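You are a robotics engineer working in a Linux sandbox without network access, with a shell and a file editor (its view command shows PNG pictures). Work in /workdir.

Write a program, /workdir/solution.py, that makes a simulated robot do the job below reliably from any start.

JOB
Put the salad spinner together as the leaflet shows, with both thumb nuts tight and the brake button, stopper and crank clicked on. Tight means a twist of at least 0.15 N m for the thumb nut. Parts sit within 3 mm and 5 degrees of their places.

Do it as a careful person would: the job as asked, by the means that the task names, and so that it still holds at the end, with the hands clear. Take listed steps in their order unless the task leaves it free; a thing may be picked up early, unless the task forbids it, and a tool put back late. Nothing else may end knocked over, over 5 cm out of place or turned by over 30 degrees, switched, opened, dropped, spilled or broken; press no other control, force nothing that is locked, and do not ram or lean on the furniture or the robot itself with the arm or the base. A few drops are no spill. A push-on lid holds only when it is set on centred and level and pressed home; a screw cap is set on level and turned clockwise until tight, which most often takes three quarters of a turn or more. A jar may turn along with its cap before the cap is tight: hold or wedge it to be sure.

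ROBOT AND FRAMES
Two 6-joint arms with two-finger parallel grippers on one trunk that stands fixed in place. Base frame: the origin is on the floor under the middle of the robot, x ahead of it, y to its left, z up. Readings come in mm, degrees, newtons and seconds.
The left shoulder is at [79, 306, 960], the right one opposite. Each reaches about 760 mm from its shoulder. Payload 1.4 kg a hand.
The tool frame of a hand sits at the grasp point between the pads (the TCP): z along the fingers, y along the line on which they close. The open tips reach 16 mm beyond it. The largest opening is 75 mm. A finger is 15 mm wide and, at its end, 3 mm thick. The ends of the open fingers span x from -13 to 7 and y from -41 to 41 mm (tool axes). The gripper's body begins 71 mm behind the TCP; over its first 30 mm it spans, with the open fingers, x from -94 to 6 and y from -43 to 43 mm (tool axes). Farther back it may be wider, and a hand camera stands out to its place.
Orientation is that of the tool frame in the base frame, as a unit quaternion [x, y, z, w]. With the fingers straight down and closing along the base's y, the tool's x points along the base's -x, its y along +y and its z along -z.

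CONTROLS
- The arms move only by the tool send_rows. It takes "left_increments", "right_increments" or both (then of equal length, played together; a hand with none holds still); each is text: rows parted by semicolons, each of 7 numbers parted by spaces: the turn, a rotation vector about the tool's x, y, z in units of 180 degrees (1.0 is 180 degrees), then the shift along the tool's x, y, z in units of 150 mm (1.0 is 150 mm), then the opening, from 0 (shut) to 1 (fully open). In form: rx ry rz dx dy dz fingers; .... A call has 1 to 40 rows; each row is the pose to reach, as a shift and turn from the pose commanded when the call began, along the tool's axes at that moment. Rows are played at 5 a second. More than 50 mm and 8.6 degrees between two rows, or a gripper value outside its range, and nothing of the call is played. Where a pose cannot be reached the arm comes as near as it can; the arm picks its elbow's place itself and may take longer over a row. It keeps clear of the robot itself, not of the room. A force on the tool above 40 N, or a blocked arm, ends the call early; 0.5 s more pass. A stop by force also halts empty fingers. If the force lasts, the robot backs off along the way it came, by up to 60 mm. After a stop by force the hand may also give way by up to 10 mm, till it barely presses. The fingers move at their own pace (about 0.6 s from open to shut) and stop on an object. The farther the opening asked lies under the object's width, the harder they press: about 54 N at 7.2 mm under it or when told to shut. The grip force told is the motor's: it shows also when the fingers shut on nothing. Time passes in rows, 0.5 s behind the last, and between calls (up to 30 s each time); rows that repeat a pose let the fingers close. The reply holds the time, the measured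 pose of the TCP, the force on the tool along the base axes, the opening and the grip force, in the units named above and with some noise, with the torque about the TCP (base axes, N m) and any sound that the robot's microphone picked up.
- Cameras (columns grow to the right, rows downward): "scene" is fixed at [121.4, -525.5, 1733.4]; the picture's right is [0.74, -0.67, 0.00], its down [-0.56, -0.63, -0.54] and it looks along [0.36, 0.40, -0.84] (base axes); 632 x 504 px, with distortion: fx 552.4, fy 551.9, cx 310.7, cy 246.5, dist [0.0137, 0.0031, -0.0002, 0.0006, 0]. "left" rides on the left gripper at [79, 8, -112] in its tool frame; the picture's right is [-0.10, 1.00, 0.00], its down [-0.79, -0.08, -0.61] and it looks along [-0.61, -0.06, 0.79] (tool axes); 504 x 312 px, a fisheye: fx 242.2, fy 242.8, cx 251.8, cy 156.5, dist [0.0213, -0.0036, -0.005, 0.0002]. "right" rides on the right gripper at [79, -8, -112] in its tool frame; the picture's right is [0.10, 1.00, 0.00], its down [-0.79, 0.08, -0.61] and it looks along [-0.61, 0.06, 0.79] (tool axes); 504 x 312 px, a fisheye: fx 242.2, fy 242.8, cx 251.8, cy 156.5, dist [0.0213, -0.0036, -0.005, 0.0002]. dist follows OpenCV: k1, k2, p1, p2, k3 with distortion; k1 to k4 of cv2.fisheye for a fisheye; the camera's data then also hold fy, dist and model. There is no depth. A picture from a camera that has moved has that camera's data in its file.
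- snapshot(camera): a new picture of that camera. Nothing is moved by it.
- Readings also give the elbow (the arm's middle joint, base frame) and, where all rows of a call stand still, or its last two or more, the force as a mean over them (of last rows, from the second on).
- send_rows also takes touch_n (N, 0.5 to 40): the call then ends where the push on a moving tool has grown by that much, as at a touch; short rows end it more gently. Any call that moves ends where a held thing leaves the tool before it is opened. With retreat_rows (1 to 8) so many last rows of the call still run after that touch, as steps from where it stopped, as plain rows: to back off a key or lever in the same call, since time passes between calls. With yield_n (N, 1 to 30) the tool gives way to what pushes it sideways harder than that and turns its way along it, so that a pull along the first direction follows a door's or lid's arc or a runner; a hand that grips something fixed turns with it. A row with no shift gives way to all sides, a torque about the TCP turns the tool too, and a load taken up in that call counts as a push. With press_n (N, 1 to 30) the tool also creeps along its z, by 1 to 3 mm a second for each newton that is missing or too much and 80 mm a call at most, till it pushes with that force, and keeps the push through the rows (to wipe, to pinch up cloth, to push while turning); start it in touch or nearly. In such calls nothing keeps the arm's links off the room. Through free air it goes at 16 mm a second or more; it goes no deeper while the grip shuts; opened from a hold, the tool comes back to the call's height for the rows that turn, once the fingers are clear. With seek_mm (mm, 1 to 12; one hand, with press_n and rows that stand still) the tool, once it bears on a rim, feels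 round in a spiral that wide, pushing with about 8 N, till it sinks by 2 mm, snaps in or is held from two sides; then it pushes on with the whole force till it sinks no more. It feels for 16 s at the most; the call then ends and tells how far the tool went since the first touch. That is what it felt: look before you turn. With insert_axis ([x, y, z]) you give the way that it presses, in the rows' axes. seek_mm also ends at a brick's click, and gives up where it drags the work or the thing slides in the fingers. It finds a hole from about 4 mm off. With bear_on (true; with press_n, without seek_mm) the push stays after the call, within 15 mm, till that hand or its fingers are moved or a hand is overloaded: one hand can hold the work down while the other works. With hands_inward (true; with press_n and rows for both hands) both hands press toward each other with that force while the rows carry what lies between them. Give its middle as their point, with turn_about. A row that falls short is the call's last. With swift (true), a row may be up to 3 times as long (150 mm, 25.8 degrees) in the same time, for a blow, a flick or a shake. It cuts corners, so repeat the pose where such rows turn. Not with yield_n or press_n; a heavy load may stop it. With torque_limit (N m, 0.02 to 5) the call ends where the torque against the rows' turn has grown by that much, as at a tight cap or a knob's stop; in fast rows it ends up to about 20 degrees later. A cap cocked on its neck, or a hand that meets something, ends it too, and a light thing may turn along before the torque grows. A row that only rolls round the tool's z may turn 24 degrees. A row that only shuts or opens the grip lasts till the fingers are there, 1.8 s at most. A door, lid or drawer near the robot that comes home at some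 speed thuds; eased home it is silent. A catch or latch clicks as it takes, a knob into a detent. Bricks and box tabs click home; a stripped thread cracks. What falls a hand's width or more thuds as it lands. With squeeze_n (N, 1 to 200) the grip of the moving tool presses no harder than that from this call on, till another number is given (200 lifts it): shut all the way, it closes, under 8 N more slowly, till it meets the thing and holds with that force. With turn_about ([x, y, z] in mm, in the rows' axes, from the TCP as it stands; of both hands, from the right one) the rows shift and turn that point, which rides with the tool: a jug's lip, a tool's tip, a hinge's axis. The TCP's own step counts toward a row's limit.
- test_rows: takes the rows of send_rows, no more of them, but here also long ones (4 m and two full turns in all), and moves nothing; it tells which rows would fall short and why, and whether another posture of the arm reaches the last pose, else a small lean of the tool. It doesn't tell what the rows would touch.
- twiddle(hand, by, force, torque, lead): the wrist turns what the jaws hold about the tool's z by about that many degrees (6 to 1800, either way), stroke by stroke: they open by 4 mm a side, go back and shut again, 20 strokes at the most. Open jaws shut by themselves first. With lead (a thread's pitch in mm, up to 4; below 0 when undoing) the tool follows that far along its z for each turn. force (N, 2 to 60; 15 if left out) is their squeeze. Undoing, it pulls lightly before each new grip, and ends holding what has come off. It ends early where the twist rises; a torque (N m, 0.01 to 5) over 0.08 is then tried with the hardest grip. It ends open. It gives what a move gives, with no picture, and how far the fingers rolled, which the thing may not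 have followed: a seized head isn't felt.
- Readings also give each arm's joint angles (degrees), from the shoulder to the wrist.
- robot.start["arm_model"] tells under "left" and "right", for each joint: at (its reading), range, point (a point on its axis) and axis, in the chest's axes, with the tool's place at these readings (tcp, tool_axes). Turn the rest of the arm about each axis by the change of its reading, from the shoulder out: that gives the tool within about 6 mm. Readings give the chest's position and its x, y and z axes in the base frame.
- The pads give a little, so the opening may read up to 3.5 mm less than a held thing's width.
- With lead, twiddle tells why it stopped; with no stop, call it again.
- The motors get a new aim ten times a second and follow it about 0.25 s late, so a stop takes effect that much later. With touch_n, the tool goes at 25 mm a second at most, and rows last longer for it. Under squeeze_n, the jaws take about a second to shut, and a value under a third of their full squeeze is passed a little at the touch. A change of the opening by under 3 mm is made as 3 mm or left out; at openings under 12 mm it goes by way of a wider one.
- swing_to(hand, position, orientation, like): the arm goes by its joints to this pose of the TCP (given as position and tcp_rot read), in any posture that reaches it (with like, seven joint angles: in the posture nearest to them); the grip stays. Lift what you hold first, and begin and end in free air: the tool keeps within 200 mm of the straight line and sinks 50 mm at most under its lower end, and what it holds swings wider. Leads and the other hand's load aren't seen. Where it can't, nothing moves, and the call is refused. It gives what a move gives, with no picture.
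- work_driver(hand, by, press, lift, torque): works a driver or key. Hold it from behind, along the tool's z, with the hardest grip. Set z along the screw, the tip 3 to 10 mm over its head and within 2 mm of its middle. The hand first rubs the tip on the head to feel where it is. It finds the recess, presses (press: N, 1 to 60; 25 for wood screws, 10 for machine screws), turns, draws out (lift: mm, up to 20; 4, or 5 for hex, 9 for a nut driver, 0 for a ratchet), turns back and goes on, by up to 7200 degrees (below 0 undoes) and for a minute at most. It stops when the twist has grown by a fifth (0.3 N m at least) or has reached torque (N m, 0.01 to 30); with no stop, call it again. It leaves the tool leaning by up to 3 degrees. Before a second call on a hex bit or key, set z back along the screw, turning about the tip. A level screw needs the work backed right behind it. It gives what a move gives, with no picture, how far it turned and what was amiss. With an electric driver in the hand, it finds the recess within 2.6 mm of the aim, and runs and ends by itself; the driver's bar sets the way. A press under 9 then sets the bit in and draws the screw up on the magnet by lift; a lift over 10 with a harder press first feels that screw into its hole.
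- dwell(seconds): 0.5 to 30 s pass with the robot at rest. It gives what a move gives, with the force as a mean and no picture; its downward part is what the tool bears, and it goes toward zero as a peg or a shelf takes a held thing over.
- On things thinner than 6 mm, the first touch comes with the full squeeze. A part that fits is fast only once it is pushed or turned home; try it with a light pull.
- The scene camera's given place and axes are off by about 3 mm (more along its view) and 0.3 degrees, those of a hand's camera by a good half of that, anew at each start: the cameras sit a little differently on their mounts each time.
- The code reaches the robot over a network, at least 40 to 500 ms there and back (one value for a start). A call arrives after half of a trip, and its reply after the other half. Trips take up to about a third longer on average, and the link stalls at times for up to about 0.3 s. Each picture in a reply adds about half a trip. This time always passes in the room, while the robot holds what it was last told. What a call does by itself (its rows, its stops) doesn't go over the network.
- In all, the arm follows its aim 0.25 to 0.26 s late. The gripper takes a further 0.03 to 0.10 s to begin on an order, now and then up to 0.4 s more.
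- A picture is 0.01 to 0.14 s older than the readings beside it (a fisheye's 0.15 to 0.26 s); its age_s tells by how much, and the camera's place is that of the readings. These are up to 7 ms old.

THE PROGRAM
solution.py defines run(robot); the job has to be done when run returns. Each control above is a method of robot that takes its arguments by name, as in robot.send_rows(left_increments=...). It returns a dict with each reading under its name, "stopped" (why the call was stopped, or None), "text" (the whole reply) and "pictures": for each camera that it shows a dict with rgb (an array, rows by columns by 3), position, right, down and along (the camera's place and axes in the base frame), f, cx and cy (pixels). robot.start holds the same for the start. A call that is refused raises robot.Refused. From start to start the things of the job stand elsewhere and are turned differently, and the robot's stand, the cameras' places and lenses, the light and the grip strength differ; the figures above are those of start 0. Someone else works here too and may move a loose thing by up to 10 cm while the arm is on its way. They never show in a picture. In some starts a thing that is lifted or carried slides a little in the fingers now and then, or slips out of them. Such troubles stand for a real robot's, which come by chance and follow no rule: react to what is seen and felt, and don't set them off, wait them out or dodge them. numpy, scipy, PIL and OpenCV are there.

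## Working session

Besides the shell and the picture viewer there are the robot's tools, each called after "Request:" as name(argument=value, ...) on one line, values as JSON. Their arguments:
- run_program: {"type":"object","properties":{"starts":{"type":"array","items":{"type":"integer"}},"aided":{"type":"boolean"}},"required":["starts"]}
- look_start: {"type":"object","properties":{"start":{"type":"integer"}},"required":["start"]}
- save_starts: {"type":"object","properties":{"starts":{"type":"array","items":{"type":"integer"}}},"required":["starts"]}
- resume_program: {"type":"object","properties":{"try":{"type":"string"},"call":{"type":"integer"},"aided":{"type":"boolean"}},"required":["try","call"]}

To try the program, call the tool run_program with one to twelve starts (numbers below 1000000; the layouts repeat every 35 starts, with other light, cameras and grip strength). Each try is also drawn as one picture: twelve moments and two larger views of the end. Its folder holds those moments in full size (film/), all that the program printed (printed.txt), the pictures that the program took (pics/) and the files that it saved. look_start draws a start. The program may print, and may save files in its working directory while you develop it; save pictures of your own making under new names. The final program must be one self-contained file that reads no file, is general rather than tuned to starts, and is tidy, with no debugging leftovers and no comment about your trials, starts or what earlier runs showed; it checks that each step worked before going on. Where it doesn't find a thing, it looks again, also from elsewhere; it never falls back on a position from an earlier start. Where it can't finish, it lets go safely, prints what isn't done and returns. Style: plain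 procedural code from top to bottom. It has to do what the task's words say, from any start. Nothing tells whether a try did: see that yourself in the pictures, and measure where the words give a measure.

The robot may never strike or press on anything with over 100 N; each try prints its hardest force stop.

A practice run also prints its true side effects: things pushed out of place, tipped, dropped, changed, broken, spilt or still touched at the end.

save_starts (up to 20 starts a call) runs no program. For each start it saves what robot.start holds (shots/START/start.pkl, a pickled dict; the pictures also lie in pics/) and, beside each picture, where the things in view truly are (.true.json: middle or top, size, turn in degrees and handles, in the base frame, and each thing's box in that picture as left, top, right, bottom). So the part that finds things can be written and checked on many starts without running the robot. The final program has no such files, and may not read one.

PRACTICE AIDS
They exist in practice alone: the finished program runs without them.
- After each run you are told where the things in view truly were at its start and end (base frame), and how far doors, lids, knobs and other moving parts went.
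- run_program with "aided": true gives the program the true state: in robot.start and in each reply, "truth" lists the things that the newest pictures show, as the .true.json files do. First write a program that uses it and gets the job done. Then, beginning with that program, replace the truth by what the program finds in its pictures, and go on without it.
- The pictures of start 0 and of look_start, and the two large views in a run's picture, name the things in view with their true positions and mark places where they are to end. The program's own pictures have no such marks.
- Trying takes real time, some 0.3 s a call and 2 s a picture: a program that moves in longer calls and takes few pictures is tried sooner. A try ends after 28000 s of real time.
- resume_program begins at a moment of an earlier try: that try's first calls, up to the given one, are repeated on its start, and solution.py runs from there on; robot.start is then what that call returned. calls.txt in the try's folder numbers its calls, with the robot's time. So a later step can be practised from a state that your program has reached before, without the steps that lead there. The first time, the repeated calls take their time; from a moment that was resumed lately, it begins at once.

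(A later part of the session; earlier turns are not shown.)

```bash
cd /workdir/dev; cat m.py v.py
```

```text
# ---------------------------------------------------------------- moving the arms

FRICTION = np.array([0.35, 1.45, 1.0, 0.7, 0.6, 0.6])
STIFFNESS = np.radians([80.0, 80.0, 80.0, 10.0, 10.0, 10.0])
SHAKE, WRIST = FRICTION * [1, 1, 1, -1, 1, -1], np.array([0, 0, 0, 1, 1, 1])
CRUISE = TABLE + 185.0
HAND_CORNERS = [(x, side * y, z) for side in (-1, 1) for x, y, z in ((10, 62, -71), (-94, 62, -71), (110, 35, -88), (110, 35, -130))]

# An arm's errors: six joint offsets, the shift and turn of its camera, the shoulder's give, and the shift of its
# TCP in a middle posture, where the offsets act by these levers.
ERROR_SPREAD = np.r_[1.0, 1.0, 1.2, [2.7] * 3, [1.6] * 3, [0.2] * 3, 0.05, [2.5] * 3]
LEVERS = jacobian("left", solve_joints("left", pose([400, 300, 850], DOWN)))[:3]
ARMS = {}


class Trouble(Exception):
    """A step went otherwise than planned."""


def new_arm(reply, hand):
    return {"errors": np.zeros(16), "calibrated": False, "sag": np.array([0, 0.17, 0.17, 0, 0, 0]), "reply": reply,
            "command": joints_of(reply, hand), "stopped": False, "opening": 1.0, "heard": "", "held": None}


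def joint_errors(errors, q):
    load = 8.4 * np.sin(np.radians(q[..., 1:2])) + 3.5 * np.sin(np.radians(q[..., 1:2] + q[..., 2:3] + 76)) - 6.0
    return errors[:6] + (0.06 + errors[12]) * load * np.eye(6)[1]


def true_tool(hand, q, errors=None):
    errors = ARMS[hand]["errors"] if errors is None else errors
    return shifted(forward(hand, q + joint_errors(errors, q)), errors[13:] - LEVERS @ errors[:6])


def readings_at(hand, T):
    """The joint readings that truly put the TCP at a pose, or at each of an array of poses; NaN near a joint's limit."""
    errors = ARMS[hand]["errors"]
    q = solve_joints(hand, shifted(T, LEVERS @ errors[:6] - errors[13:]))
    q = q - joint_errors(errors, q)
    return np.where(np.all((q > JOINT_LOW + 2) & (q < JOINT_HIGH - 2) & (q[..., 2:3] > -66), -1, keepdims=True), q, np.nan)


def joints_for(hand, T):
    """The joint readings for a pose of the TCP, or None if it is out of reach or near the robot's own body."""
    q = readings_at(hand, T)
    if np.isnan(q[0]) or (T[0, 3] < 240 and T[2, 3] < 880):
        return None
    corners = apply(forward(hand, q), HAND_CORNERS)
    if np.any((corners[:, 0] < 172) & (corners[:, 2] < 860)) or np.hypot(*(corners - ARM_BASE[hand])[:, :2].T).min() < 85:
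        return None
    return q


def read_joints(hand):
    """The joint readings, refined by the finer reading of the TCP's position."""
    reply = ARMS[hand]["reply"]
    q = joints_of(reply, hand)
    levers = jacobian(hand, q)[:3]
    return q + levers.T @ np.linalg.solve(levers @ levers.T + 10 * np.eye(3), reply[hand + "_position"] - forward(hand, q)[:3, 3])


def aim(hand):
    return true_tool(hand, ARMS[hand]["command"])


def rows_text(steps, opening):
    return "; ".join(" ".join("%.7f" % v for v in (*turn_vector(D[:3, :3]) / 180, *D[:3, 3] / 150, opening)) for D in steps)


def play(robot, hand, rows):
    """Runs the arm through rows of joint angles."""
    arm = ARMS[hand]
    fine = [arm["command"]]
    for q in rows:
        step = difference(forward(hand, q), forward(hand, fine[-1]))
        count = int(max(np.linalg.norm(step[:3]) / 49, np.linalg.norm(step[3:]) / 8.4)) + 1
        fine += list(np.linspace(fine[-1], q, count + 1)[1:])
    for first in range(1, len(fine), 40):
        origin, batch = inverse(forward(hand, arm["command"])), fine[first:first + 40]
        text = rows_text([origin @ forward(hand, q) for q in batch], arm["opening"])
        arm["reply"] = robot.send_rows(**{hand + "_increments": text})
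        arm["command"] = batch[-1]
        arm["heard"] += str(arm["reply"].get("heard") or "")
        robot.note(cmd=arm["command"], hand=hand)  #D
        if arm["reply"]["stopped"] or "out of reach" in arm["reply"]["text"]:
            arm["command"], arm["stopped"] = read_joints(hand), True
            raise Trouble("the %s arm was stopped: %s" % (hand, arm["reply"]["stopped"] or "out of reach"))


def swing(robot, hand, q):
    """Goes to joint angles from any commanded pose."""
    T = forward(hand, q)
    ARMS[hand]["reply"] = reply = robot.swing_to(hand=hand, position=T[:3, 3].tolist(),
                                                 orientation=Rotation.from_matrix(T[:3, :3]).as_quat().tolist())
    ARMS[hand]["command"], ARMS[hand]["stopped"] = q, bool(reply["stopped"])
    if reply["stopped"]:
        ARMS[hand]["command"] = read_joints(hand)
        raise Trouble("the %s arm was stopped: %s" % (hand, reply["stopped"]))


def straight(hand, A, B):
    """Joint angles along the straight way from one pose of the TCP to another."""
    step = difference(B, A)
    count = int(max(np.linalg.norm(step[:3]) / 15, np.linalg.norm(step[3:]) / 5)) + 1
    way = [joints_for(hand, nudged(A, step * (k + 1) / count)) for k in range(count)]
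    if way[-1] is None:
        raise Trouble("the %s arm can't reach its aim" % hand)
    return [q for q in way if q is not None]


def paced(hand, way, pace=32.0):
    """Rows along a way of joint angles that starts at the commanded ones, easing in and out."""
    way = np.array([ARMS[hand]["command"]] + list(way))
    steps = [difference(forward(hand, b), forward(hand, a)) for a, b in zip(way, way[1:])]
    marks = np.cumsum([0] + [1e-6 + max(np.linalg.norm(s[:3]), 5 * np.linalg.norm(s[3:])) / pace for s in steps])
    count = int(marks[-1]) + 3
    speed = np.minimum(np.minimum(np.arange(1, count + 1), np.arange(count, 0, -1)), 3)
    return [np.array([np.interp(s, marks, angles) for angles in way.T]) for s in np.cumsum(speed) / speed.sum() * marks[-1]]


def raised(hand, T, height):
    """T brought up to a height, and toward the arm's base as far as the reach there asks for."""
    T = shifted(T, UP * max(0.0, height - T[2, 3]))
    inward = rot("z", bearing(ARM_BASE[hand] - T[:3, 3]))[:, 0]
    return next((P for P in (shifted(T, inward * pull) for pull in range(0, 120, 8)) if joints_for(hand, P) is not None), T)


def way_over(hand, T, height):
    """Up to a height, across, and down to T."""
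    here = aim(hand)
    up, over = raised(hand, here, height), raised(hand, T, height)
    rise = straight(hand, here, up) if up[2, 3] > here[2, 3] else [ARMS[hand]["command"]]
    return rise + list(np.linspace(rise[-1], straight(hand, over, over)[0], 9)[1:]) + straight(hand, over, T)


def leading(hand, rows):
    """The rows with each joint led by its friction, so that the arm doesn't trail them."""
    steps = np.diff([ARMS[hand]["command"]] + rows, axis=0)
    lead, led = np.zeros(6), []
    for q, step in zip(rows, steps):
        lead = np.clip(lead + 4 * step, -0.85 * FRICTION, 0.85 * FRICTION)
        led.append(q + lead)
    return led + led[-1:] + rows[-1:]


def settling(q, joints=1, size=1.6, count=12):
    """Rows that shake the joints ever less about q, so that friction leaves them close to it."""
    sizes = np.linspace(size, 0.7, count) * (-1) ** np.arange(count)
    return [q + SHAKE * joints * sizes[0] / 2] + [q + SHAKE * joints * size for size in np.repeat(sizes, 2)[1:]] + [q]


def travel(robot, hand, T, height=CRUISE):
    play(robot, hand, leading(hand, paced(hand, way_over(hand, T, height))))


def move(robot, hand, T, pace=20.0):
    play(robot, hand, leading(hand, paced(hand, straight(hand, aim(hand), T), pace)))


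def arrive(robot, hand, goal, tolerance=1.3):
    """Settles the arm on joint angles that it is near to."""
    arm = ARMS[hand]
    for _ in range(3):
        play(robot, hand, settling(goal - arm["sag"], size=1.5, count=10))
        miss = read_joints(hand) - goal
        arm["sag"] = arm["sag"] + miss * [0.3, 0.6, 0.6, 0.3, 0.3, 0.3]
        print('    arrive',(jacobian(hand, goal)[:3] @ miss).round(1))  #D
        if np.linalg.norm(jacobian(hand, goal)[:3] @ miss * [1, 1, 0.7]) < tolerance:
            break


def finger_gap(hand):
    return ARMS[hand]["reply"][hand + "_finger_gap"]


def set_fingers(robot, hand, width, rows=4):
    ARMS[hand]["opening"] = min(1.0, width / 75.0)
    play(robot, hand, [ARMS[hand]["command"]] * rows)


def lift(robot, hand, height, pace=10.0):
    move(robot, hand, raised(hand, aim(hand), aim(hand)[2, 3] + height), pace)


def rest_pose(hand):
    return pose([270.0, ARM_BASE[hand][1] * 1.25, TABLE + 250], DOWN)


# ---------------------------------------------------------------- looking

def camera_mount(side):
    u, _, vt = np.linalg.svd([[side * 0.0975, -0.7868, -0.6094], [0.9952, side * 0.077, side * 0.06], [0, -0.6123, 0.7906]])
    return pose([79.0, -7.9 * side, -112.3], u @ vt)


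MOUNT = {"left": camera_mount(-1), "right": camera_mount(1)}


def true_mount(hand, errors=None):
    return nudged(np.eye(4), (ARMS[hand]["errors"] if errors is None else errors)[6:12]) @ MOUNT[hand]


def pose_view(view):
    """Sets the view's camera and the gripper in front of it by what is known of the arm's errors."""
    hand = view["side"]
    view["tool"] = true_tool(hand, view["joints"])
    view["camera"] = view["tool"] @ true_mount(hand)
    tool = inverse(true_mount(hand))
    view["hand"] = [(FINGERS[s], tool @ pose([0, s * view["gap"] / 2, 0])) for s in (-1, 1)] + [(PALM, tool)]
    return view


def look(robot, hand):
    picture = robot.snapshot(camera=hand)["pictures"][hand]
    joints = solve_joints(hand, camera_pose(picture) @ inverse(MOUNT[hand]))
    return pose_view({"picture": picture, "image": balanced(picture["rgb"]), "side": hand, "gap": finger_gap(hand),
                      "joints": read_joints(hand) if np.isnan(joints).any() else joints})


def pixel_lines(view):
    """For each pixel: its sight line in the base's axes, and whether the gripper leaves it free."""
    if "free" not in view:
        height, width = view["image"].shape[:2]
        view["lines"] = sight_lines(view["picture"], np.stack(np.meshgrid(np.arange(width), np.arange(height)), -1))
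        coarse = view["lines"][1::3, 1::3]
        hidden = (first_hits(view["hand"], coarse.reshape(-1, 3))[2] >= 0).reshape(coarse.shape[:2])
        hidden = cv2.resize(ndimage.binary_dilation(hidden).astype(np.uint8), (width, height), interpolation=cv2.INTER_NEAREST)
        view["free"] = (hidden == 0) & (view["lines"][..., 2] > 0.5)
    return view["lines"] @ view["camera"][:3, :3].T, view["free"]


def colour_map(view, colour):
    if colour not in view:
        values = grey_specks(view["image"]) if colour == "wire" else likeness(colour, cv2.GaussianBlur(view["image"], (0, 0), 0.8))
        view[colour] = (values * pixel_lines(view)[1]).astype(np.float32)
    return view[colour]


def map_at(view, values, points):
    """A map of the picture, read at points of the room; zero outside the picture."""
    pixels = project(view["picture"], apply(inverse(view["camera"]), points))
    return ndimage.map_coordinates(values, [pixels[..., 1], pixels[..., 0]], order=1)


def patches(view, colour, height):
    """Patches of a colour: where each would lie at that height, and its area as the camera faces it."""
    lines, _ = pixel_lines(view)
    mask = (colour_map(view, colour) > 0.5) & (lines[..., 2] < -0.3)
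    labels, count = ndimage.label(mask)
    reach = (height - view["camera"][2, 3]) / lines[mask][:, 2]
    points, areas = view["camera"][:3, 3] + reach[:, None] * lines[mask], (reach / view["picture"]["f"]) ** 2
    total = np.bincount(labels[mask], areas, count + 1)[1:]
    middles = np.column_stack([np.bincount(labels[mask], areas * points[:, k], count + 1)[1:] for k in range(3)])
    return list(zip(middles / np.maximum(total, 1e-9)[:, None], total))


def hiding(view, name):
    """The other things that may hide the named one, with their poses in the camera's axes."""
    eye, held = inverse(view["camera"]), ARMS[view["side"]]["held"]
    inside = name in THINGS and "bowl" in THINGS and apart(THINGS[name], THINGS["bowl"]) < 80
    others = [(FORK if other == "bowl" and inside else PARTS[other]["bulk"], eye @ T) for other, T in THINGS.items()
              if other != name]
    return others + ([(PARTS[held["name"]]["bulk"], eye @ view["tool"] @ held["place"])] if held else [])


def sighting(view, name, guess, spread, reaches=(10, 6, 3, 2, 2)):
    """Fits one thing near a guess: its pose, the covariance of that, and how well the picture bears it out."""
    eye = inverse(view["camera"])
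    x, covariance, quality, key = fit(view, PARTS[name]["solids"], lambda x: eye @ nudged(guess, x), spread, reaches, hiding(view, name))
    if len(key) >= 12 and key.mean() < 0.35:
        quality = 0.0
    return {"pose": nudged(guess, x), "covariance": covariance, "quality": quality, "key": key, "view": view, "name": name}


def leeway(view, name, shift):
    """How far a fit may take a thing from its guess."""
    if not ARMS[view["side"]]["calibrated"]:
        return [25, 25, 20, 5, 5, 12 if PARTS[name]["marker"] else 0.01]
    return [shift, shift] + ([4.0, 1.0, 1.0] if name in LARGE else [0.01] * 3) + [8 if PARTS[name]["marker"] else 0.01]


def turned_guesses(view, name, point):
    """The likeliest poses of a thing whose patch of colour lies at point."""
    model = PARTS[name]
    if not model["marker"]:
        return [pose(point - model["seed"])]
    colour, spots = model["marker"]
    slack = np.linspace(-16, 16, 9) * (name in LARGE) * (0.5 if name == "bowl" and ARMS[view["side"]]["calibrated"] else 1)
    shifts = np.array([(x, y, 0) for x in slack for y in slack])
    turns = np.arange(0, 360, 4)
    points = np.array([(spots - model["seed"]) @ rot("z", turn).T for turn in turns])[:, None] + shifts[None, :, None] + point
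    scores = map_at(view, colour_map(view, colour), points).mean(2)
    beside = round(600 / np.linalg.norm(spots - model["seed"], axis=1).mean())
    scores -= 0.4 * (np.roll(scores, beside, 0) + np.roll(scores, -beside, 0))
    scores *= 1 - np.linalg.norm(shifts, axis=1) / 80
    best = scores.max(1)
    peaks = np.flatnonzero((best == ndimage.maximum_filter1d(best, 11, mode="wrap")) & (best > max(0.3, 0.6 * best.max())))
    return [pose(point + shifts[scores[k].argmax()], rot("z", turns[k])) @ pose(-model["seed"])
            for k in sorted(peaks, key=lambda k: -best[k])[:3]]


def stands_free(name, point):
    """Whether a thing could stand at point: on the table or a tray, and not where another thing is."""
    others = [other for other in THINGS if other != name and not (name in ASSEMBLY and other in ASSEMBLY)]
    return (170 < point[0] < 800 and (not GROUND or name in LARGE or ground_at("known", point))
            and all(math.dist(point[:2], apply(THINGS[other], PARTS[other]["seed"])[:2]) > PARTS[other]["radius"] for other in others))


def search_picture(view, name):
    """All sightings of a thing that a picture offers, the best first."""
    model, eye, found = PARTS[name], view["camera"][:3, 3], []
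    levels = [THINGS[name][2, 3]] * 2 if name in ASSEMBLY[1:] else model["levels"]
    for point, area in patches(view, model["colour"], levels[0] + model["seed"][2]):
        if GROUND and not ground_at("tray", point):
            point = point + (point - eye) * (levels[1] - levels[0]) / (point - eye)[2]
        if 0.35 < area / model["area"] < 2.0 and math.dist(point, eye) < (560 if name in LARGE else 420) and stands_free(name, point):
            for guess in turned_guesses(view, name, point):
                seen = sighting(view, name, guess, leeway(view, name, 12), (20, 14, 9, 5, 3, 2, 2) if name in LARGE else (6, 4, 3, 2, 2))
                if seen["quality"] > 0.6 and (name != "bowl" or seen["key"].sum() >= max(12, 0.5 * len(seen["key"]))):
                    found.append(seen)
    return sorted(found, key=lambda seen: -seen["quality"])


def marker_shows(seen):
    if not PARTS[seen["name"]]["marker"] or seen["name"] in ASSEMBLY:
        return True
    colour, spots = PARTS[seen["name"]]["marker"]
    return map_at(seen["view"], colour_map(seen["view"], colour), apply(seen["pose"], spots)).mean() > 0.3


def sight(view, name, shift=6.0):
    """A sighting of a thing: where it was, else anywhere in the picture. None where it doesn't show."""
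    found = []
    if name in THINGS:
        reaches = (10, 6, 3, 2, 2) if ARMS[view["side"]]["calibrated"] else (20, 14, 9, 5, 3, 2, 2)
        found.append(sighting(view, name, THINGS[name], leeway(view, name, shift), reaches))
        if found[0]["quality"] > (0.65 if name in LARGE else 0.5) and marker_shows(found[0]):
            return found[0]
    found += search_picture(view, name)
    return max((seen for seen in found if seen["quality"] > 0.6), key=lambda seen: seen["quality"], default=None)


# ---------------------------------------------------------------- finding the arms' errors

def placed(seen, errors=None):
    """Where a sighting puts its thing, given the arm's errors."""
    hand = seen["view"]["side"]
    return true_tool(hand, seen["view"]["joints"], errors) @ true_mount(hand, errors) @ seen["in camera"]


def spells_of_rest(sightings, jump):
    """Groups the sightings of each thing; a new group begins where the thing seems to have been moved."""
    groups = []
    for name in sorted({seen["name"] for seen in sightings}):
        last = None
        for seen in [seen for seen in sightings if seen["name"] == name]:
            point = placed(seen)[:2, 3]
            if last is None or np.linalg.norm(point - last) > jump:
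                groups.append([])
            groups[-1].append(seen)
            last = point
    return groups


def calibrate(sightings):
    """Finds the errors of both arms from sightings of large things that stand level at known heights."""
    for jump, scale in ((math.inf, 8.0), (40.0, 5.0), (14.0, 3.0), (10.0, 3.0)):
        groups = spells_of_rest(sightings, jump)
        errors = np.r_[ARMS["left"]["errors"], ARMS["right"]["errors"], np.zeros(3 * len(groups))]
        firmness = np.r_[ERROR_SPREAD, ERROR_SPREAD, np.full(3 * len(groups), 100.0)] ** -2
        information, gradient = np.diag(firmness), firmness * errors
        for k, group in enumerate(groups):
            name, poses = group[0]["name"], [placed(seen) for seen in group]
            THINGS[name] = upright(pose(np.median([T[:3, 3] for T in poses], 0), np.median([T[:3, :3] for T in poses], 0)),
                                   PARTS[name]["levels"][0])
            for seen, T in zip(group, poses):
                hand, kept = seen["view"]["side"], 6 if PARTS[name]["marker"] else 5
                noise = seen["covariance"] + np.diag([0.7, 0.7, 0.7, 0.15, 0.15, 0.15]) ** 2
                whiten = np.linalg.inv(np.linalg.cholesky(noise[:kept, :kept]))
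                slopes, first = np.zeros((6, len(errors))), 0 if hand == "left" else 16
                slopes[:, first:first + 16] = np.column_stack(
                    [difference(placed(seen, ARMS[hand]["errors"] + 0.01 * unit), T) / 0.01 for unit in np.eye(16)])
                slopes[[0, 1, 5], 32 + 3 * k + np.arange(3)] = -1
                error, slopes = whiten @ difference(T, THINGS[name])[:kept], whiten @ slopes[:kept]
                seen["misfit"] = np.linalg.norm(error)
                trust = 1 / (1 + (seen["misfit"] / scale) ** 2)
                information, gradient = information + trust * slopes.T @ slopes, gradient + trust * slopes.T @ error
        errors = errors - np.linalg.solve(information, gradient)
        ARMS["left"]["errors"], ARMS["right"]["errors"] = errors[:16], errors[16:32]
```

```bash
cd /workdir/dev; cat g.py h.py
```

```text
# ---------------------------------------------------------------- choosing poses

def surface_points(corners, spacing):
    """Points along all lines between the corners of a convex piece that lie on its surface."""
    corners = np.array(corners, float)
    pairs = {tuple(sorted((face[k], face[k - 1]))) for face in ConvexHull(corners).simplices for k in range(3)}
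    return np.vstack([np.linspace(corners[a], corners[b], int(np.linalg.norm(corners[a] - corners[b]) / spacing) + 2) for a, b in pairs])


FINGER_POINTS = np.vstack([
    surface_points([(7, 0, 16), (7, 3, 16), (-4, 0, 16), (-4, 3, 16), (9, 0, -4), (9, 7, -4), (-24, 0, -4), (-24, 5, -4)], 5),
    surface_points([(9, 0, -4), (9, 7, -4), (-24, 0, -4), (10, 24, -53), (10, 24, -70), (-94, 0, -70), (-94, 12, -70)], 12)])
BODY_POINTS = np.vstack([surface_points([(x, y, z) for x in (-94, 10) for y in (-46, 46) for z in (-71, -130)], 15),
                         surface_points([(x, y, z) for x in (10, 105) for y in (-30, 30) for z in (-92, -135)], 15)])


def clearance(T, width, ignored=()):
    """How far the hand at T, opened so wide, stays from all known things; its upper parts count as 8 mm nearer."""
    finger = FINGER_POINTS + (0, width / 2, 0)
    points = np.vstack([finger, finger * (1, -1, 1), BODY_POINTS])
    margins = np.clip(-points[:, 2] / 6, 0, 8)
    points = apply(T, points)
    least = min(30.0, (points[:, 2] - margins)[margins > 0].min() - TRAY)
    for name, place in THINGS.items():
        if name not in ignored:
            local = apply(inverse(place), points)
            for piece in PARTS[name]["bulk"]:
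                near = np.all((local > piece["corners"].min(0) - 38) & (local < piece["corners"].max(0) + 38), 1)
                if near.any():
                    least = min(least, ((local[near] @ piece["normals"].T - piece["offsets"]).max(1) - margins[near]).min())
    return least


def strain(hand, T):
    """For a pose or an array of poses: a cost that grows as the arm nears its limits, and is infinite beyond them."""
    q = readings_at(hand, T)
    room = np.minimum(q - JOINT_LOW, JOINT_HIGH - q)
    cost = (np.maximum(0, -35 - q[..., 2]) / 10) ** 2 + np.sum((np.maximum(0, 20 - room) / 8) ** 2, -1)
    cost = cost + (np.maximum(0, 265 - T[..., 0, 3]) / 5) ** 2 * (T[..., 2, 3] < 880)
    return np.nan_to_num(cost + (q[..., 4] / 40) ** 2 + (q[..., 5] / 90) ** 2, nan=math.inf)


def in_plain_view(eye, point, ignored):
    line = (point - eye) / np.linalg.norm(point - eye)
    scene = [(PARTS[name]["bulk"], shifted(T, -eye)) for name, T in THINGS.items() if name not in ignored]
    return first_hits(scene, line[None])[0][0] > np.linalg.norm(point - eye) - 25


def viewpoint(hand, point, turn=0.0, tilt=10.0, distance=220.0, ignored=()):
    """A pose of the hand that shows point above the fingers: turned so far from the arm's own way, if it can be."""
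    ahead, poses, costs = bearing(point - ARM_BASE[hand]), [], []
    for more_turn in (0, -15, 15, -30, 30, -50, 50, -75, 75):
        for lean in range(-10, 45, 10):
            axes = hand_axes(ahead + turn + more_turn, lean)
            for rise in (15, 21, 27):
                for farther in (0, 30, 60, 100, 150):
                    poses.append(pose(point - axes @ (rot("y", -rise) @ UP * (distance + farther) + MOUNT[hand][:3, 3]), axes))
                    costs.append((more_turn / 15) ** 2 + ((lean - tilt) / 12) ** 2 + ((rise - 19) / 6) ** 2 + (farther / 35) ** 2)
    for k in np.argsort(costs + strain(hand, np.array(poses)) / 2):
        T = poses[k]
        if T[0, 3] > 190 and T[2, 3] > TABLE + 55 and joints_for(hand, T) is not None:
            if clearance(T, 75) > 18 and in_plain_view((T @ MOUNT[hand])[:3, 3], point, ignored):
                return T
    raise Trouble("the %s hand finds no place to look from" % hand)


def other_hand(hand):
    return "left" if hand == "right" else "right"


def park(robot, hand):
    if np.linalg.norm((aim(hand) - rest_pose(hand))[:3, 3]) > 40:
        travel(robot, hand, rest_pose(hand))


def go(robot, hand, T):
    """Travels to T by the lowest way that is clear, with the other hand out of the way."""
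    park(robot, other_hand(hand))
    height = CRUISE
    if ARMS[hand]["held"] is None:
        width, least = 75 * ARMS[hand]["opening"], min(aim(hand)[2, 3], T[2, 3])
        needed = min(15.0, clearance(aim(hand), width) - 1, clearance(T, width) - 1)
        height = next((level for level in np.arange(least, CRUISE, 35.0)
                       if all(clearance(true_tool(hand, q), width) > needed for q in way_over(hand, T, level))), CRUISE)
    travel(robot, hand, T, height)


# ---------------------------------------------------------------- handling

def grip(point, width, turns=None, slack=22.0, lean=0.0, cost=0.0):
    """The fingertips go down to point, either side of a part so wide; turns lists the headings that suit it."""
    return {"point": np.array(point, float), "width": width, "turns": turns, "slack": slack, "lean": lean, "cost": cost}


FINGERTIPS = np.array([[7.0, 0.0, 16.0], [-4.0, 0.0, 16.0]])
GRIPS = {
    "bowl": [grip(rot("z", way) @ (83.5, 0, 74), 3, [way + 90 * side], 26, 10 * side) for way in range(-60, 241, 20) for side in (-1, 1)],
    "basket": [grip((0, 0, 55), 21)],
    "lid": [grip(WELL + (3,), 21.6)],
    "pinion": [grip((0, 0, 3), 21, range(30, 360, 60))],
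    "idler gear": [grip((0, 0, 3), 19)],
    "drive gear": [grip((0, 0, 16), 8.4)],
    "cover": [grip((x, 0, 5), 55.6, (0, 180)) for x in (20, 35, 50)]
    + [grip((-12, 44 * side, 1.5), 19.8, [-90 * side], cost=8.0) for side in (-1, 1)],
    "first nut": [grip((0, 0, 18), 24.3)],
    "second nut": [grip((0, 0, 18), 24.3)],
    "spring": [grip((0, 0, 15), 12)],
    "button": [grip((0, 0, 9), 28, slack=16)],
    "stopper": [grip((0, 0, 10), 21.4, slack=18)],
    "crank": [grip((0, 0, 3), 52.4, slack=13)],
}


def headroom(name):
    """How far a part is taken straight up or down."""
    return 90.0 if name == "basket" else 50.0


def grip_pose(point, axes):
    return pose(point - np.r_[10 * axes[:2, 2], (FINGERTIPS @ axes[2]).min()], axes)


def reach_cost(hand, name, T):
    return strain(hand, T) + strain(hand, shifted(T, UP * headroom(name))) / 2


def crowding(hand, T, width, ignored):
    return math.inf if joints_for(hand, T) is None else max(0.0, 7 - clearance(T, width, ignored)) ** 2 / 2


def grip_options(hand, name):
    """The ways for a hand to take a part where it stands: their costs, their grips and the TCP's poses on the part."""
    T, options = THINGS[name], []
    for choice in GRIPS[name]:
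        point = apply(T, choice["point"])
        free = bearing(point - ARM_BASE[hand]) + np.arange(-90, 91, 15)
        for heading in free if choice["turns"] is None else bearing(T[:3, 0]) + np.array(choice["turns"]):
            for tilt in (-8, 0, 8, 16, 24, 32, 40):
                tool = grip_pose(point, hand_axes(heading, tilt, choice["lean"]))
                cost = choice["cost"] + (tilt / 16) ** 2 + reach_cost(hand, name, tool) + 3 * (name in SIDE[other_hand(hand)])
                if cost < 40:
                    options.append((cost + crowding(hand, tool, choice["width"] + choice["slack"] - 6, [name]), choice, inverse(T) @ tool))
    return [option for option in options if option[0] < 60]


def carry_costs(hand, name, options, goals):
    """The cost of each of an array of goals with each way to grip."""
    holds = np.array([option[2] for option in options]).reshape(-1, 4, 4)
    return [option[0] for option in options] + reach_cost(hand, name, goals[..., None, :, :] @ holds)


def plan_carry(name, goals, extra=0.0):
    """The best hand, grip and goal for a part; extra is a further cost of each goal."""
    best = {"cost": math.inf}
    for hand in ARMS:
        options = grip_options(hand, name)
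        bounds = carry_costs(hand, name, options, goals) + np.reshape(extra, (-1, 1))
        for k, option in zip(*np.unravel_index(np.argsort(bounds, None)[:300], bounds.shape)):
            if bounds[k, option] >= best["cost"]:
                break
            _, choice, hold = options[option]
            cost = bounds[k, option] + crowding(hand, goals[k] @ hold, choice["width"] + 8, [name, "bowl", "basket", "lid"])
            if cost < best["cost"] and (name != "bowl" or bowl_way(hand, THINGS[name], goals[k], hold)):
                best = {"cost": cost, "hand": hand, "grip": choice, "hold": hold, "goal": goals[k]}
    if best["cost"] == math.inf:
        raise Trouble("neither hand can take the %s to its place" % name)
    print('plan',name,best['hand'],'cost %.1f'%best['cost'],'grip',best['grip']['point'],'q',joints_for(best['hand'],THINGS[name]@best['hold']).round(),joints_for(best['hand'],best['goal']@best['hold']).round(),'tilt %.0f'%np.degrees(np.arccos(-best['hold'][2,2])))  #D
    return best


def bowl_way(hand, start, goal, hold):
    """Joint angles that take the lifted bowl straight to goal, turning it about its middle; None if there are none."""
    step = difference(goal, start)
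    for turn in (step[5], step[5] - math.copysign(360, step[5])):
        way = [joints_for(hand, shifted(nudged(start, share * np.r_[step[:5], turn]), UP * headroom("bowl")) @ hold)
               for share in np.linspace(0, 1, 16)]
        if all(q is not None for q in way) and np.abs(np.diff(way, axis=0)).max() < 40:
            return way
    return None


def in_hand(hand):
    """The pose of the held part in the tool's axes; for an empty hand, that of the TCP."""
    return ARMS[hand]["held"]["place"] if ARMS[hand]["held"] else np.eye(4)


def held_pose(hand):
    return true_tool(hand, read_joints(hand)) @ in_hand(hand)


def in_grip(hand):
    return abs(finger_gap(hand) - ARMS[hand]["held"]["width"]) < 5


def see_held(view):
    """Measures how the part sits in the hand."""
    held = ARMS[view["side"]]["held"]
    name, guess, eye = held["name"], view["tool"] @ held["place"], view["camera"]
    if not in_grip(view["side"]):
        raise Trouble("the %s isn't in the grip" % name)
    line = guess[:3, 3] - eye[:3, 3]
    across = np.cross(line, UP) / np.linalg.norm(np.cross(line, UP))
    ways = np.column_stack([across, np.cross(across, line) / np.linalg.norm(line), line / np.linalg.norm(line)])
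    spread = [2, 2, 2 if PARTS[name]["radius"] > 25 else 0.01, 1.5, 1.5, 4 if PARTS[name]["marker"] else 0.01]
    x, _, quality, _ = fit(view, PARTS[name]["solids"], lambda x: inverse(eye) @ nudged(guess, np.r_[ways @ x[:3], x[3:]]),
                           spread, (6, 4, 3, 2, 2), [])
    if quality > 0.4:
        held["place"] = inverse(view["tool"]) @ nudged(guess, np.r_[ways @ x[:3], x[3:]])
    print('  held',name,'q%.2f'%quality,x.round(1),'gap',finger_gap(view['side']),error(name,view['tool']@held['place']))  #D


def pushing(hand, q, force):
    """The aim that makes the arm, resting at q, push down with that force."""
    return q - np.degrees(jacobian(hand, q)[2]) / 1000 * force / STIFFNESS


def relax(robot, hand):
    play(robot, hand, [read_joints(hand) - ARMS[hand]["sag"]] * 3)


def release(robot, hand):
    arm = ARMS[hand]
    relax(robot, hand)
    name = arm["held"]["name"]
    THINGS[name], arm["held"] = upright(held_pose(hand)), None
    set_fingers(robot, hand, max(finger_gap(hand), 10) + 12)
    lift(robot, hand, 45)


def press(robot, hand, goal, force, sink=0.0, count=6):
    """Takes the held part so much farther down toward goal and pushes there, shaking off the joints' friction.

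    Returns how far above goal the part ends.
    """
    arm = ARMS[hand]
    T = shifted(goal, UP * (held_pose(hand)[2, 3] - goal[2, 3] - sink)) @ inverse(in_hand(hand))
    last = pushing(hand, straight(hand, T, T)[0] - arm["sag"], force)
    shares = np.minimum(1.0, np.arange(1, 2 * count + 1) / count)
    shakes = np.repeat(np.linspace(1.3, 0.9, count) * (-1) ** np.arange(count), 2)
    play(robot, hand, [arm["command"] + share * (last - arm["command"]) + shake * SHAKE
                       for share, shake in zip(shares, shakes)] + [last] * 2)
    print('    press',force,'%.1f'%sink,difference(held_pose(hand),goal).round(1),'F',arm['reply'][hand+'_force'],arm['heard'])  #D
    return held_pose(hand)[2, 3] - goal[2, 3]


def rub(robot, hand, goal, radius):
    """Takes the held part round over goal, bearing down lightly, so that it drops in even if it is a little off."""
    T = shifted(goal, UP * (held_pose(hand)[2, 3] - goal[2, 3] - 2)) @ inverse(in_hand(hand))
    way = [shifted(T, rot("z", angle)[:, 0] * radius * min(1, angle / 120, (840 - angle) / 120)) for angle in range(30, 841, 30)]
    play(robot, hand, leading(hand, [pushing(hand, straight(hand, P, P)[0] - ARMS[hand]["sag"], 2) for P in way]))
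    print('    rub',difference(held_pose(hand),goal).round(1))  #D


def line_up(robot, hand, goal, height=7.0):
    """Brings the held part to where a turn of the shoulder alone lowers it on to goal; returns the rise for one degree."""
    arm, place = ARMS[hand], in_hand(hand)
    T = goal @ inverse(place)
    q = straight(hand, T, T)[0]
    q[1] += height / jacobian(hand, q)[2, 1]
    move(robot, hand, true_tool(hand, q), 12.0)
    if arm["held"] or np.linalg.norm(jacobian(hand, q)[:3] @ (read_joints(hand) - q)) > 4:
        arrive(robot, hand, q, 3.0)
    for attempt in range(4):
        now = read_joints(hand)
        here = true_tool(hand, now) @ place
        levers = np.column_stack([difference(true_tool(hand, now + 0.01 * unit) @ place, here) / 0.01 for unit in np.eye(6)])
        miss = difference(goal, here)
        step = np.linalg.solve(levers[np.ix_([0, 1, 2, 5], [1, 3, 4, 5])], miss[[0, 1, 2, 5]])
        off = miss[:2] - levers[:2, 1] * miss[2] / levers[2, 1]
        print('    off',off.round(2),miss[2:].round(1))  #D
        if np.linalg.norm(off) < (0.7 if arm["held"] else 1.2) + 0.15 * attempt or attempt == 3:
            return levers[2, 1]
        play(robot, hand, settling(np.r_[arm["command"][:3], now[3:] + step[1:]], WRIST, 1.4, 8))


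def lower(robot, hand, goal, beyond=0.0):
    """Lines up over goal and lets the shoulder sink, till the part is at goal or so far beyond it, or bears on something."""
    arm, lever = ARMS[hand], line_up(robot, hand, goal)
    for _ in range(5):
        rest, shoulder = held_pose(hand)[2, 3] - goal[2, 3] + beyond, read_joints(hand)[1]
        lead, q = arm["command"][1] - shoulder, arm["command"].copy()
        if (rest < 1.2 and (beyond or rest > -1.8)) or lead > FRICTION[1] + 0.9:
            break
        q[1] = max(q[1], shoulder + 0.6 * FRICTION[1]) - rest / lever
        start = arm["command"] - np.eye(6)[1] * (2 * lead + 2.2) * (rest < 0)
        play(robot, hand, [start] * 3 * int(rest < 0) + list(np.linspace(start, q, 5)[1:]) + [q])
    print('  lowered',_,difference(held_pose(hand),goal).round(1),ARMS[hand]['reply'][hand+'_force'])  #D


def push_down(robot, hand, goal, forces):
    """Works the held part down toward goal, with the next of the forces whenever it sticks. Returns its height over goal."""
    height = held_pose(hand)[2, 3] - goal[2, 3]
    for force in forces:
        last = math.inf
        while last - height > 1.5 and height > -6:
            last, height = height, press(robot, hand, goal, force, np.clip(height, 0, 4) if force < 3 else 0.0)
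    return height


def pick(robot, name, plan):
    hand, choice, planned = plan["hand"], plan["grip"], THINGS[name]
    arm = ARMS[hand]
    arm["opening"] = min(1.0, (choice["width"] + choice["slack"]) / 75)
    for height in (50, 25):
        go(robot, hand, shifted(THINGS[name] @ plan["hold"], UP * height))
        view = look(robot, hand)
        seen = sight(view, name)
        if seen:
            print('  pick look',name,'q%.2f'%seen['quality'],difference(seen['pose'],THINGS[name]).round(1),error(name,seen['pose']))  #D
            note_place(name, seen["pose"])
        if seen is None or apart(THINGS[name], planned) > 15:
            raise Trouble("the %s isn't where it was" % name)
        if name not in LARGE:
            # A picture tells little of how far off a small part is, so that much is kept from the look before.
            line = (THINGS[name] - view["camera"])[:3, 3]
            THINGS[name] = shifted(THINGS[name], line * (line @ (planned - THINGS[name])[:3, 3]) / (line @ line))
    lower(robot, hand, THINGS[name] @ plan["hold"])
    set_fingers(robot, hand, 0, 6)
    origin = THINGS.pop(name)
    arm["held"] = {"name": name, "place": inverse(held_pose(hand)) @ origin, "width": choice["width"], "origin": origin}
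    if not in_grip(hand):
        raise Trouble("the grip on the %s is wrong" % name)
    lift(robot, hand, headroom(name), 8.0)
    see_held(look(robot, hand))


def set_down(robot, hand, goal):
    """Stands the held part on the table or a tray."""
    name, T = ARMS[hand]["held"]["name"], goal @ inverse(in_hand(hand))
    go(robot, hand, shifted(T, UP * headroom(name)))
    move(robot, hand, shifted(T, UP * 8), 8.0)
    push_down(robot, hand, goal, (0, 2))
    release(robot, hand)
    THINGS[name] = upright(THINGS[name], goal[2, 3])


def free_spot(hand):
    """Where to stand the held part for a while: on bare table within easy reach, else where it came from."""
    held = ARMS[hand]["held"]
    model = PARTS[held["name"]]
    others = [(apply(T, PARTS[name]["seed"])[:2], PARTS[name]["radius"]) for name, T in THINGS.items()]
    goals = np.array([pose(np.r_[point[:2], model["levels"][1]], rot("z", turn)) for point in GRID[::4, ::4].reshape(-1, 3)
                      if held["name"] not in LARGE and ground_at("room", point) > model["radius"] + 15 and point[0] > GROUND["front"]
                      and all(math.dist(point[:2], middle) > radius + 70 for middle, radius in others)
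                      for turn in range(0, 360, 30)]).reshape(-1, 4, 4)
    tools = goals @ inverse(held["place"])
    costs = reach_cost(hand, held["name"], tools) + (np.linalg.norm(goals[:, :2, 3] - ARM_BASE[hand][:2], axis=1) / 200) ** 2
    return next((goals[k] for k in np.argsort(costs)[:200]
                 if costs[k] < 40 and crowding(hand, tools[k], held["width"] + 22, ()) == 0), held["origin"])
```

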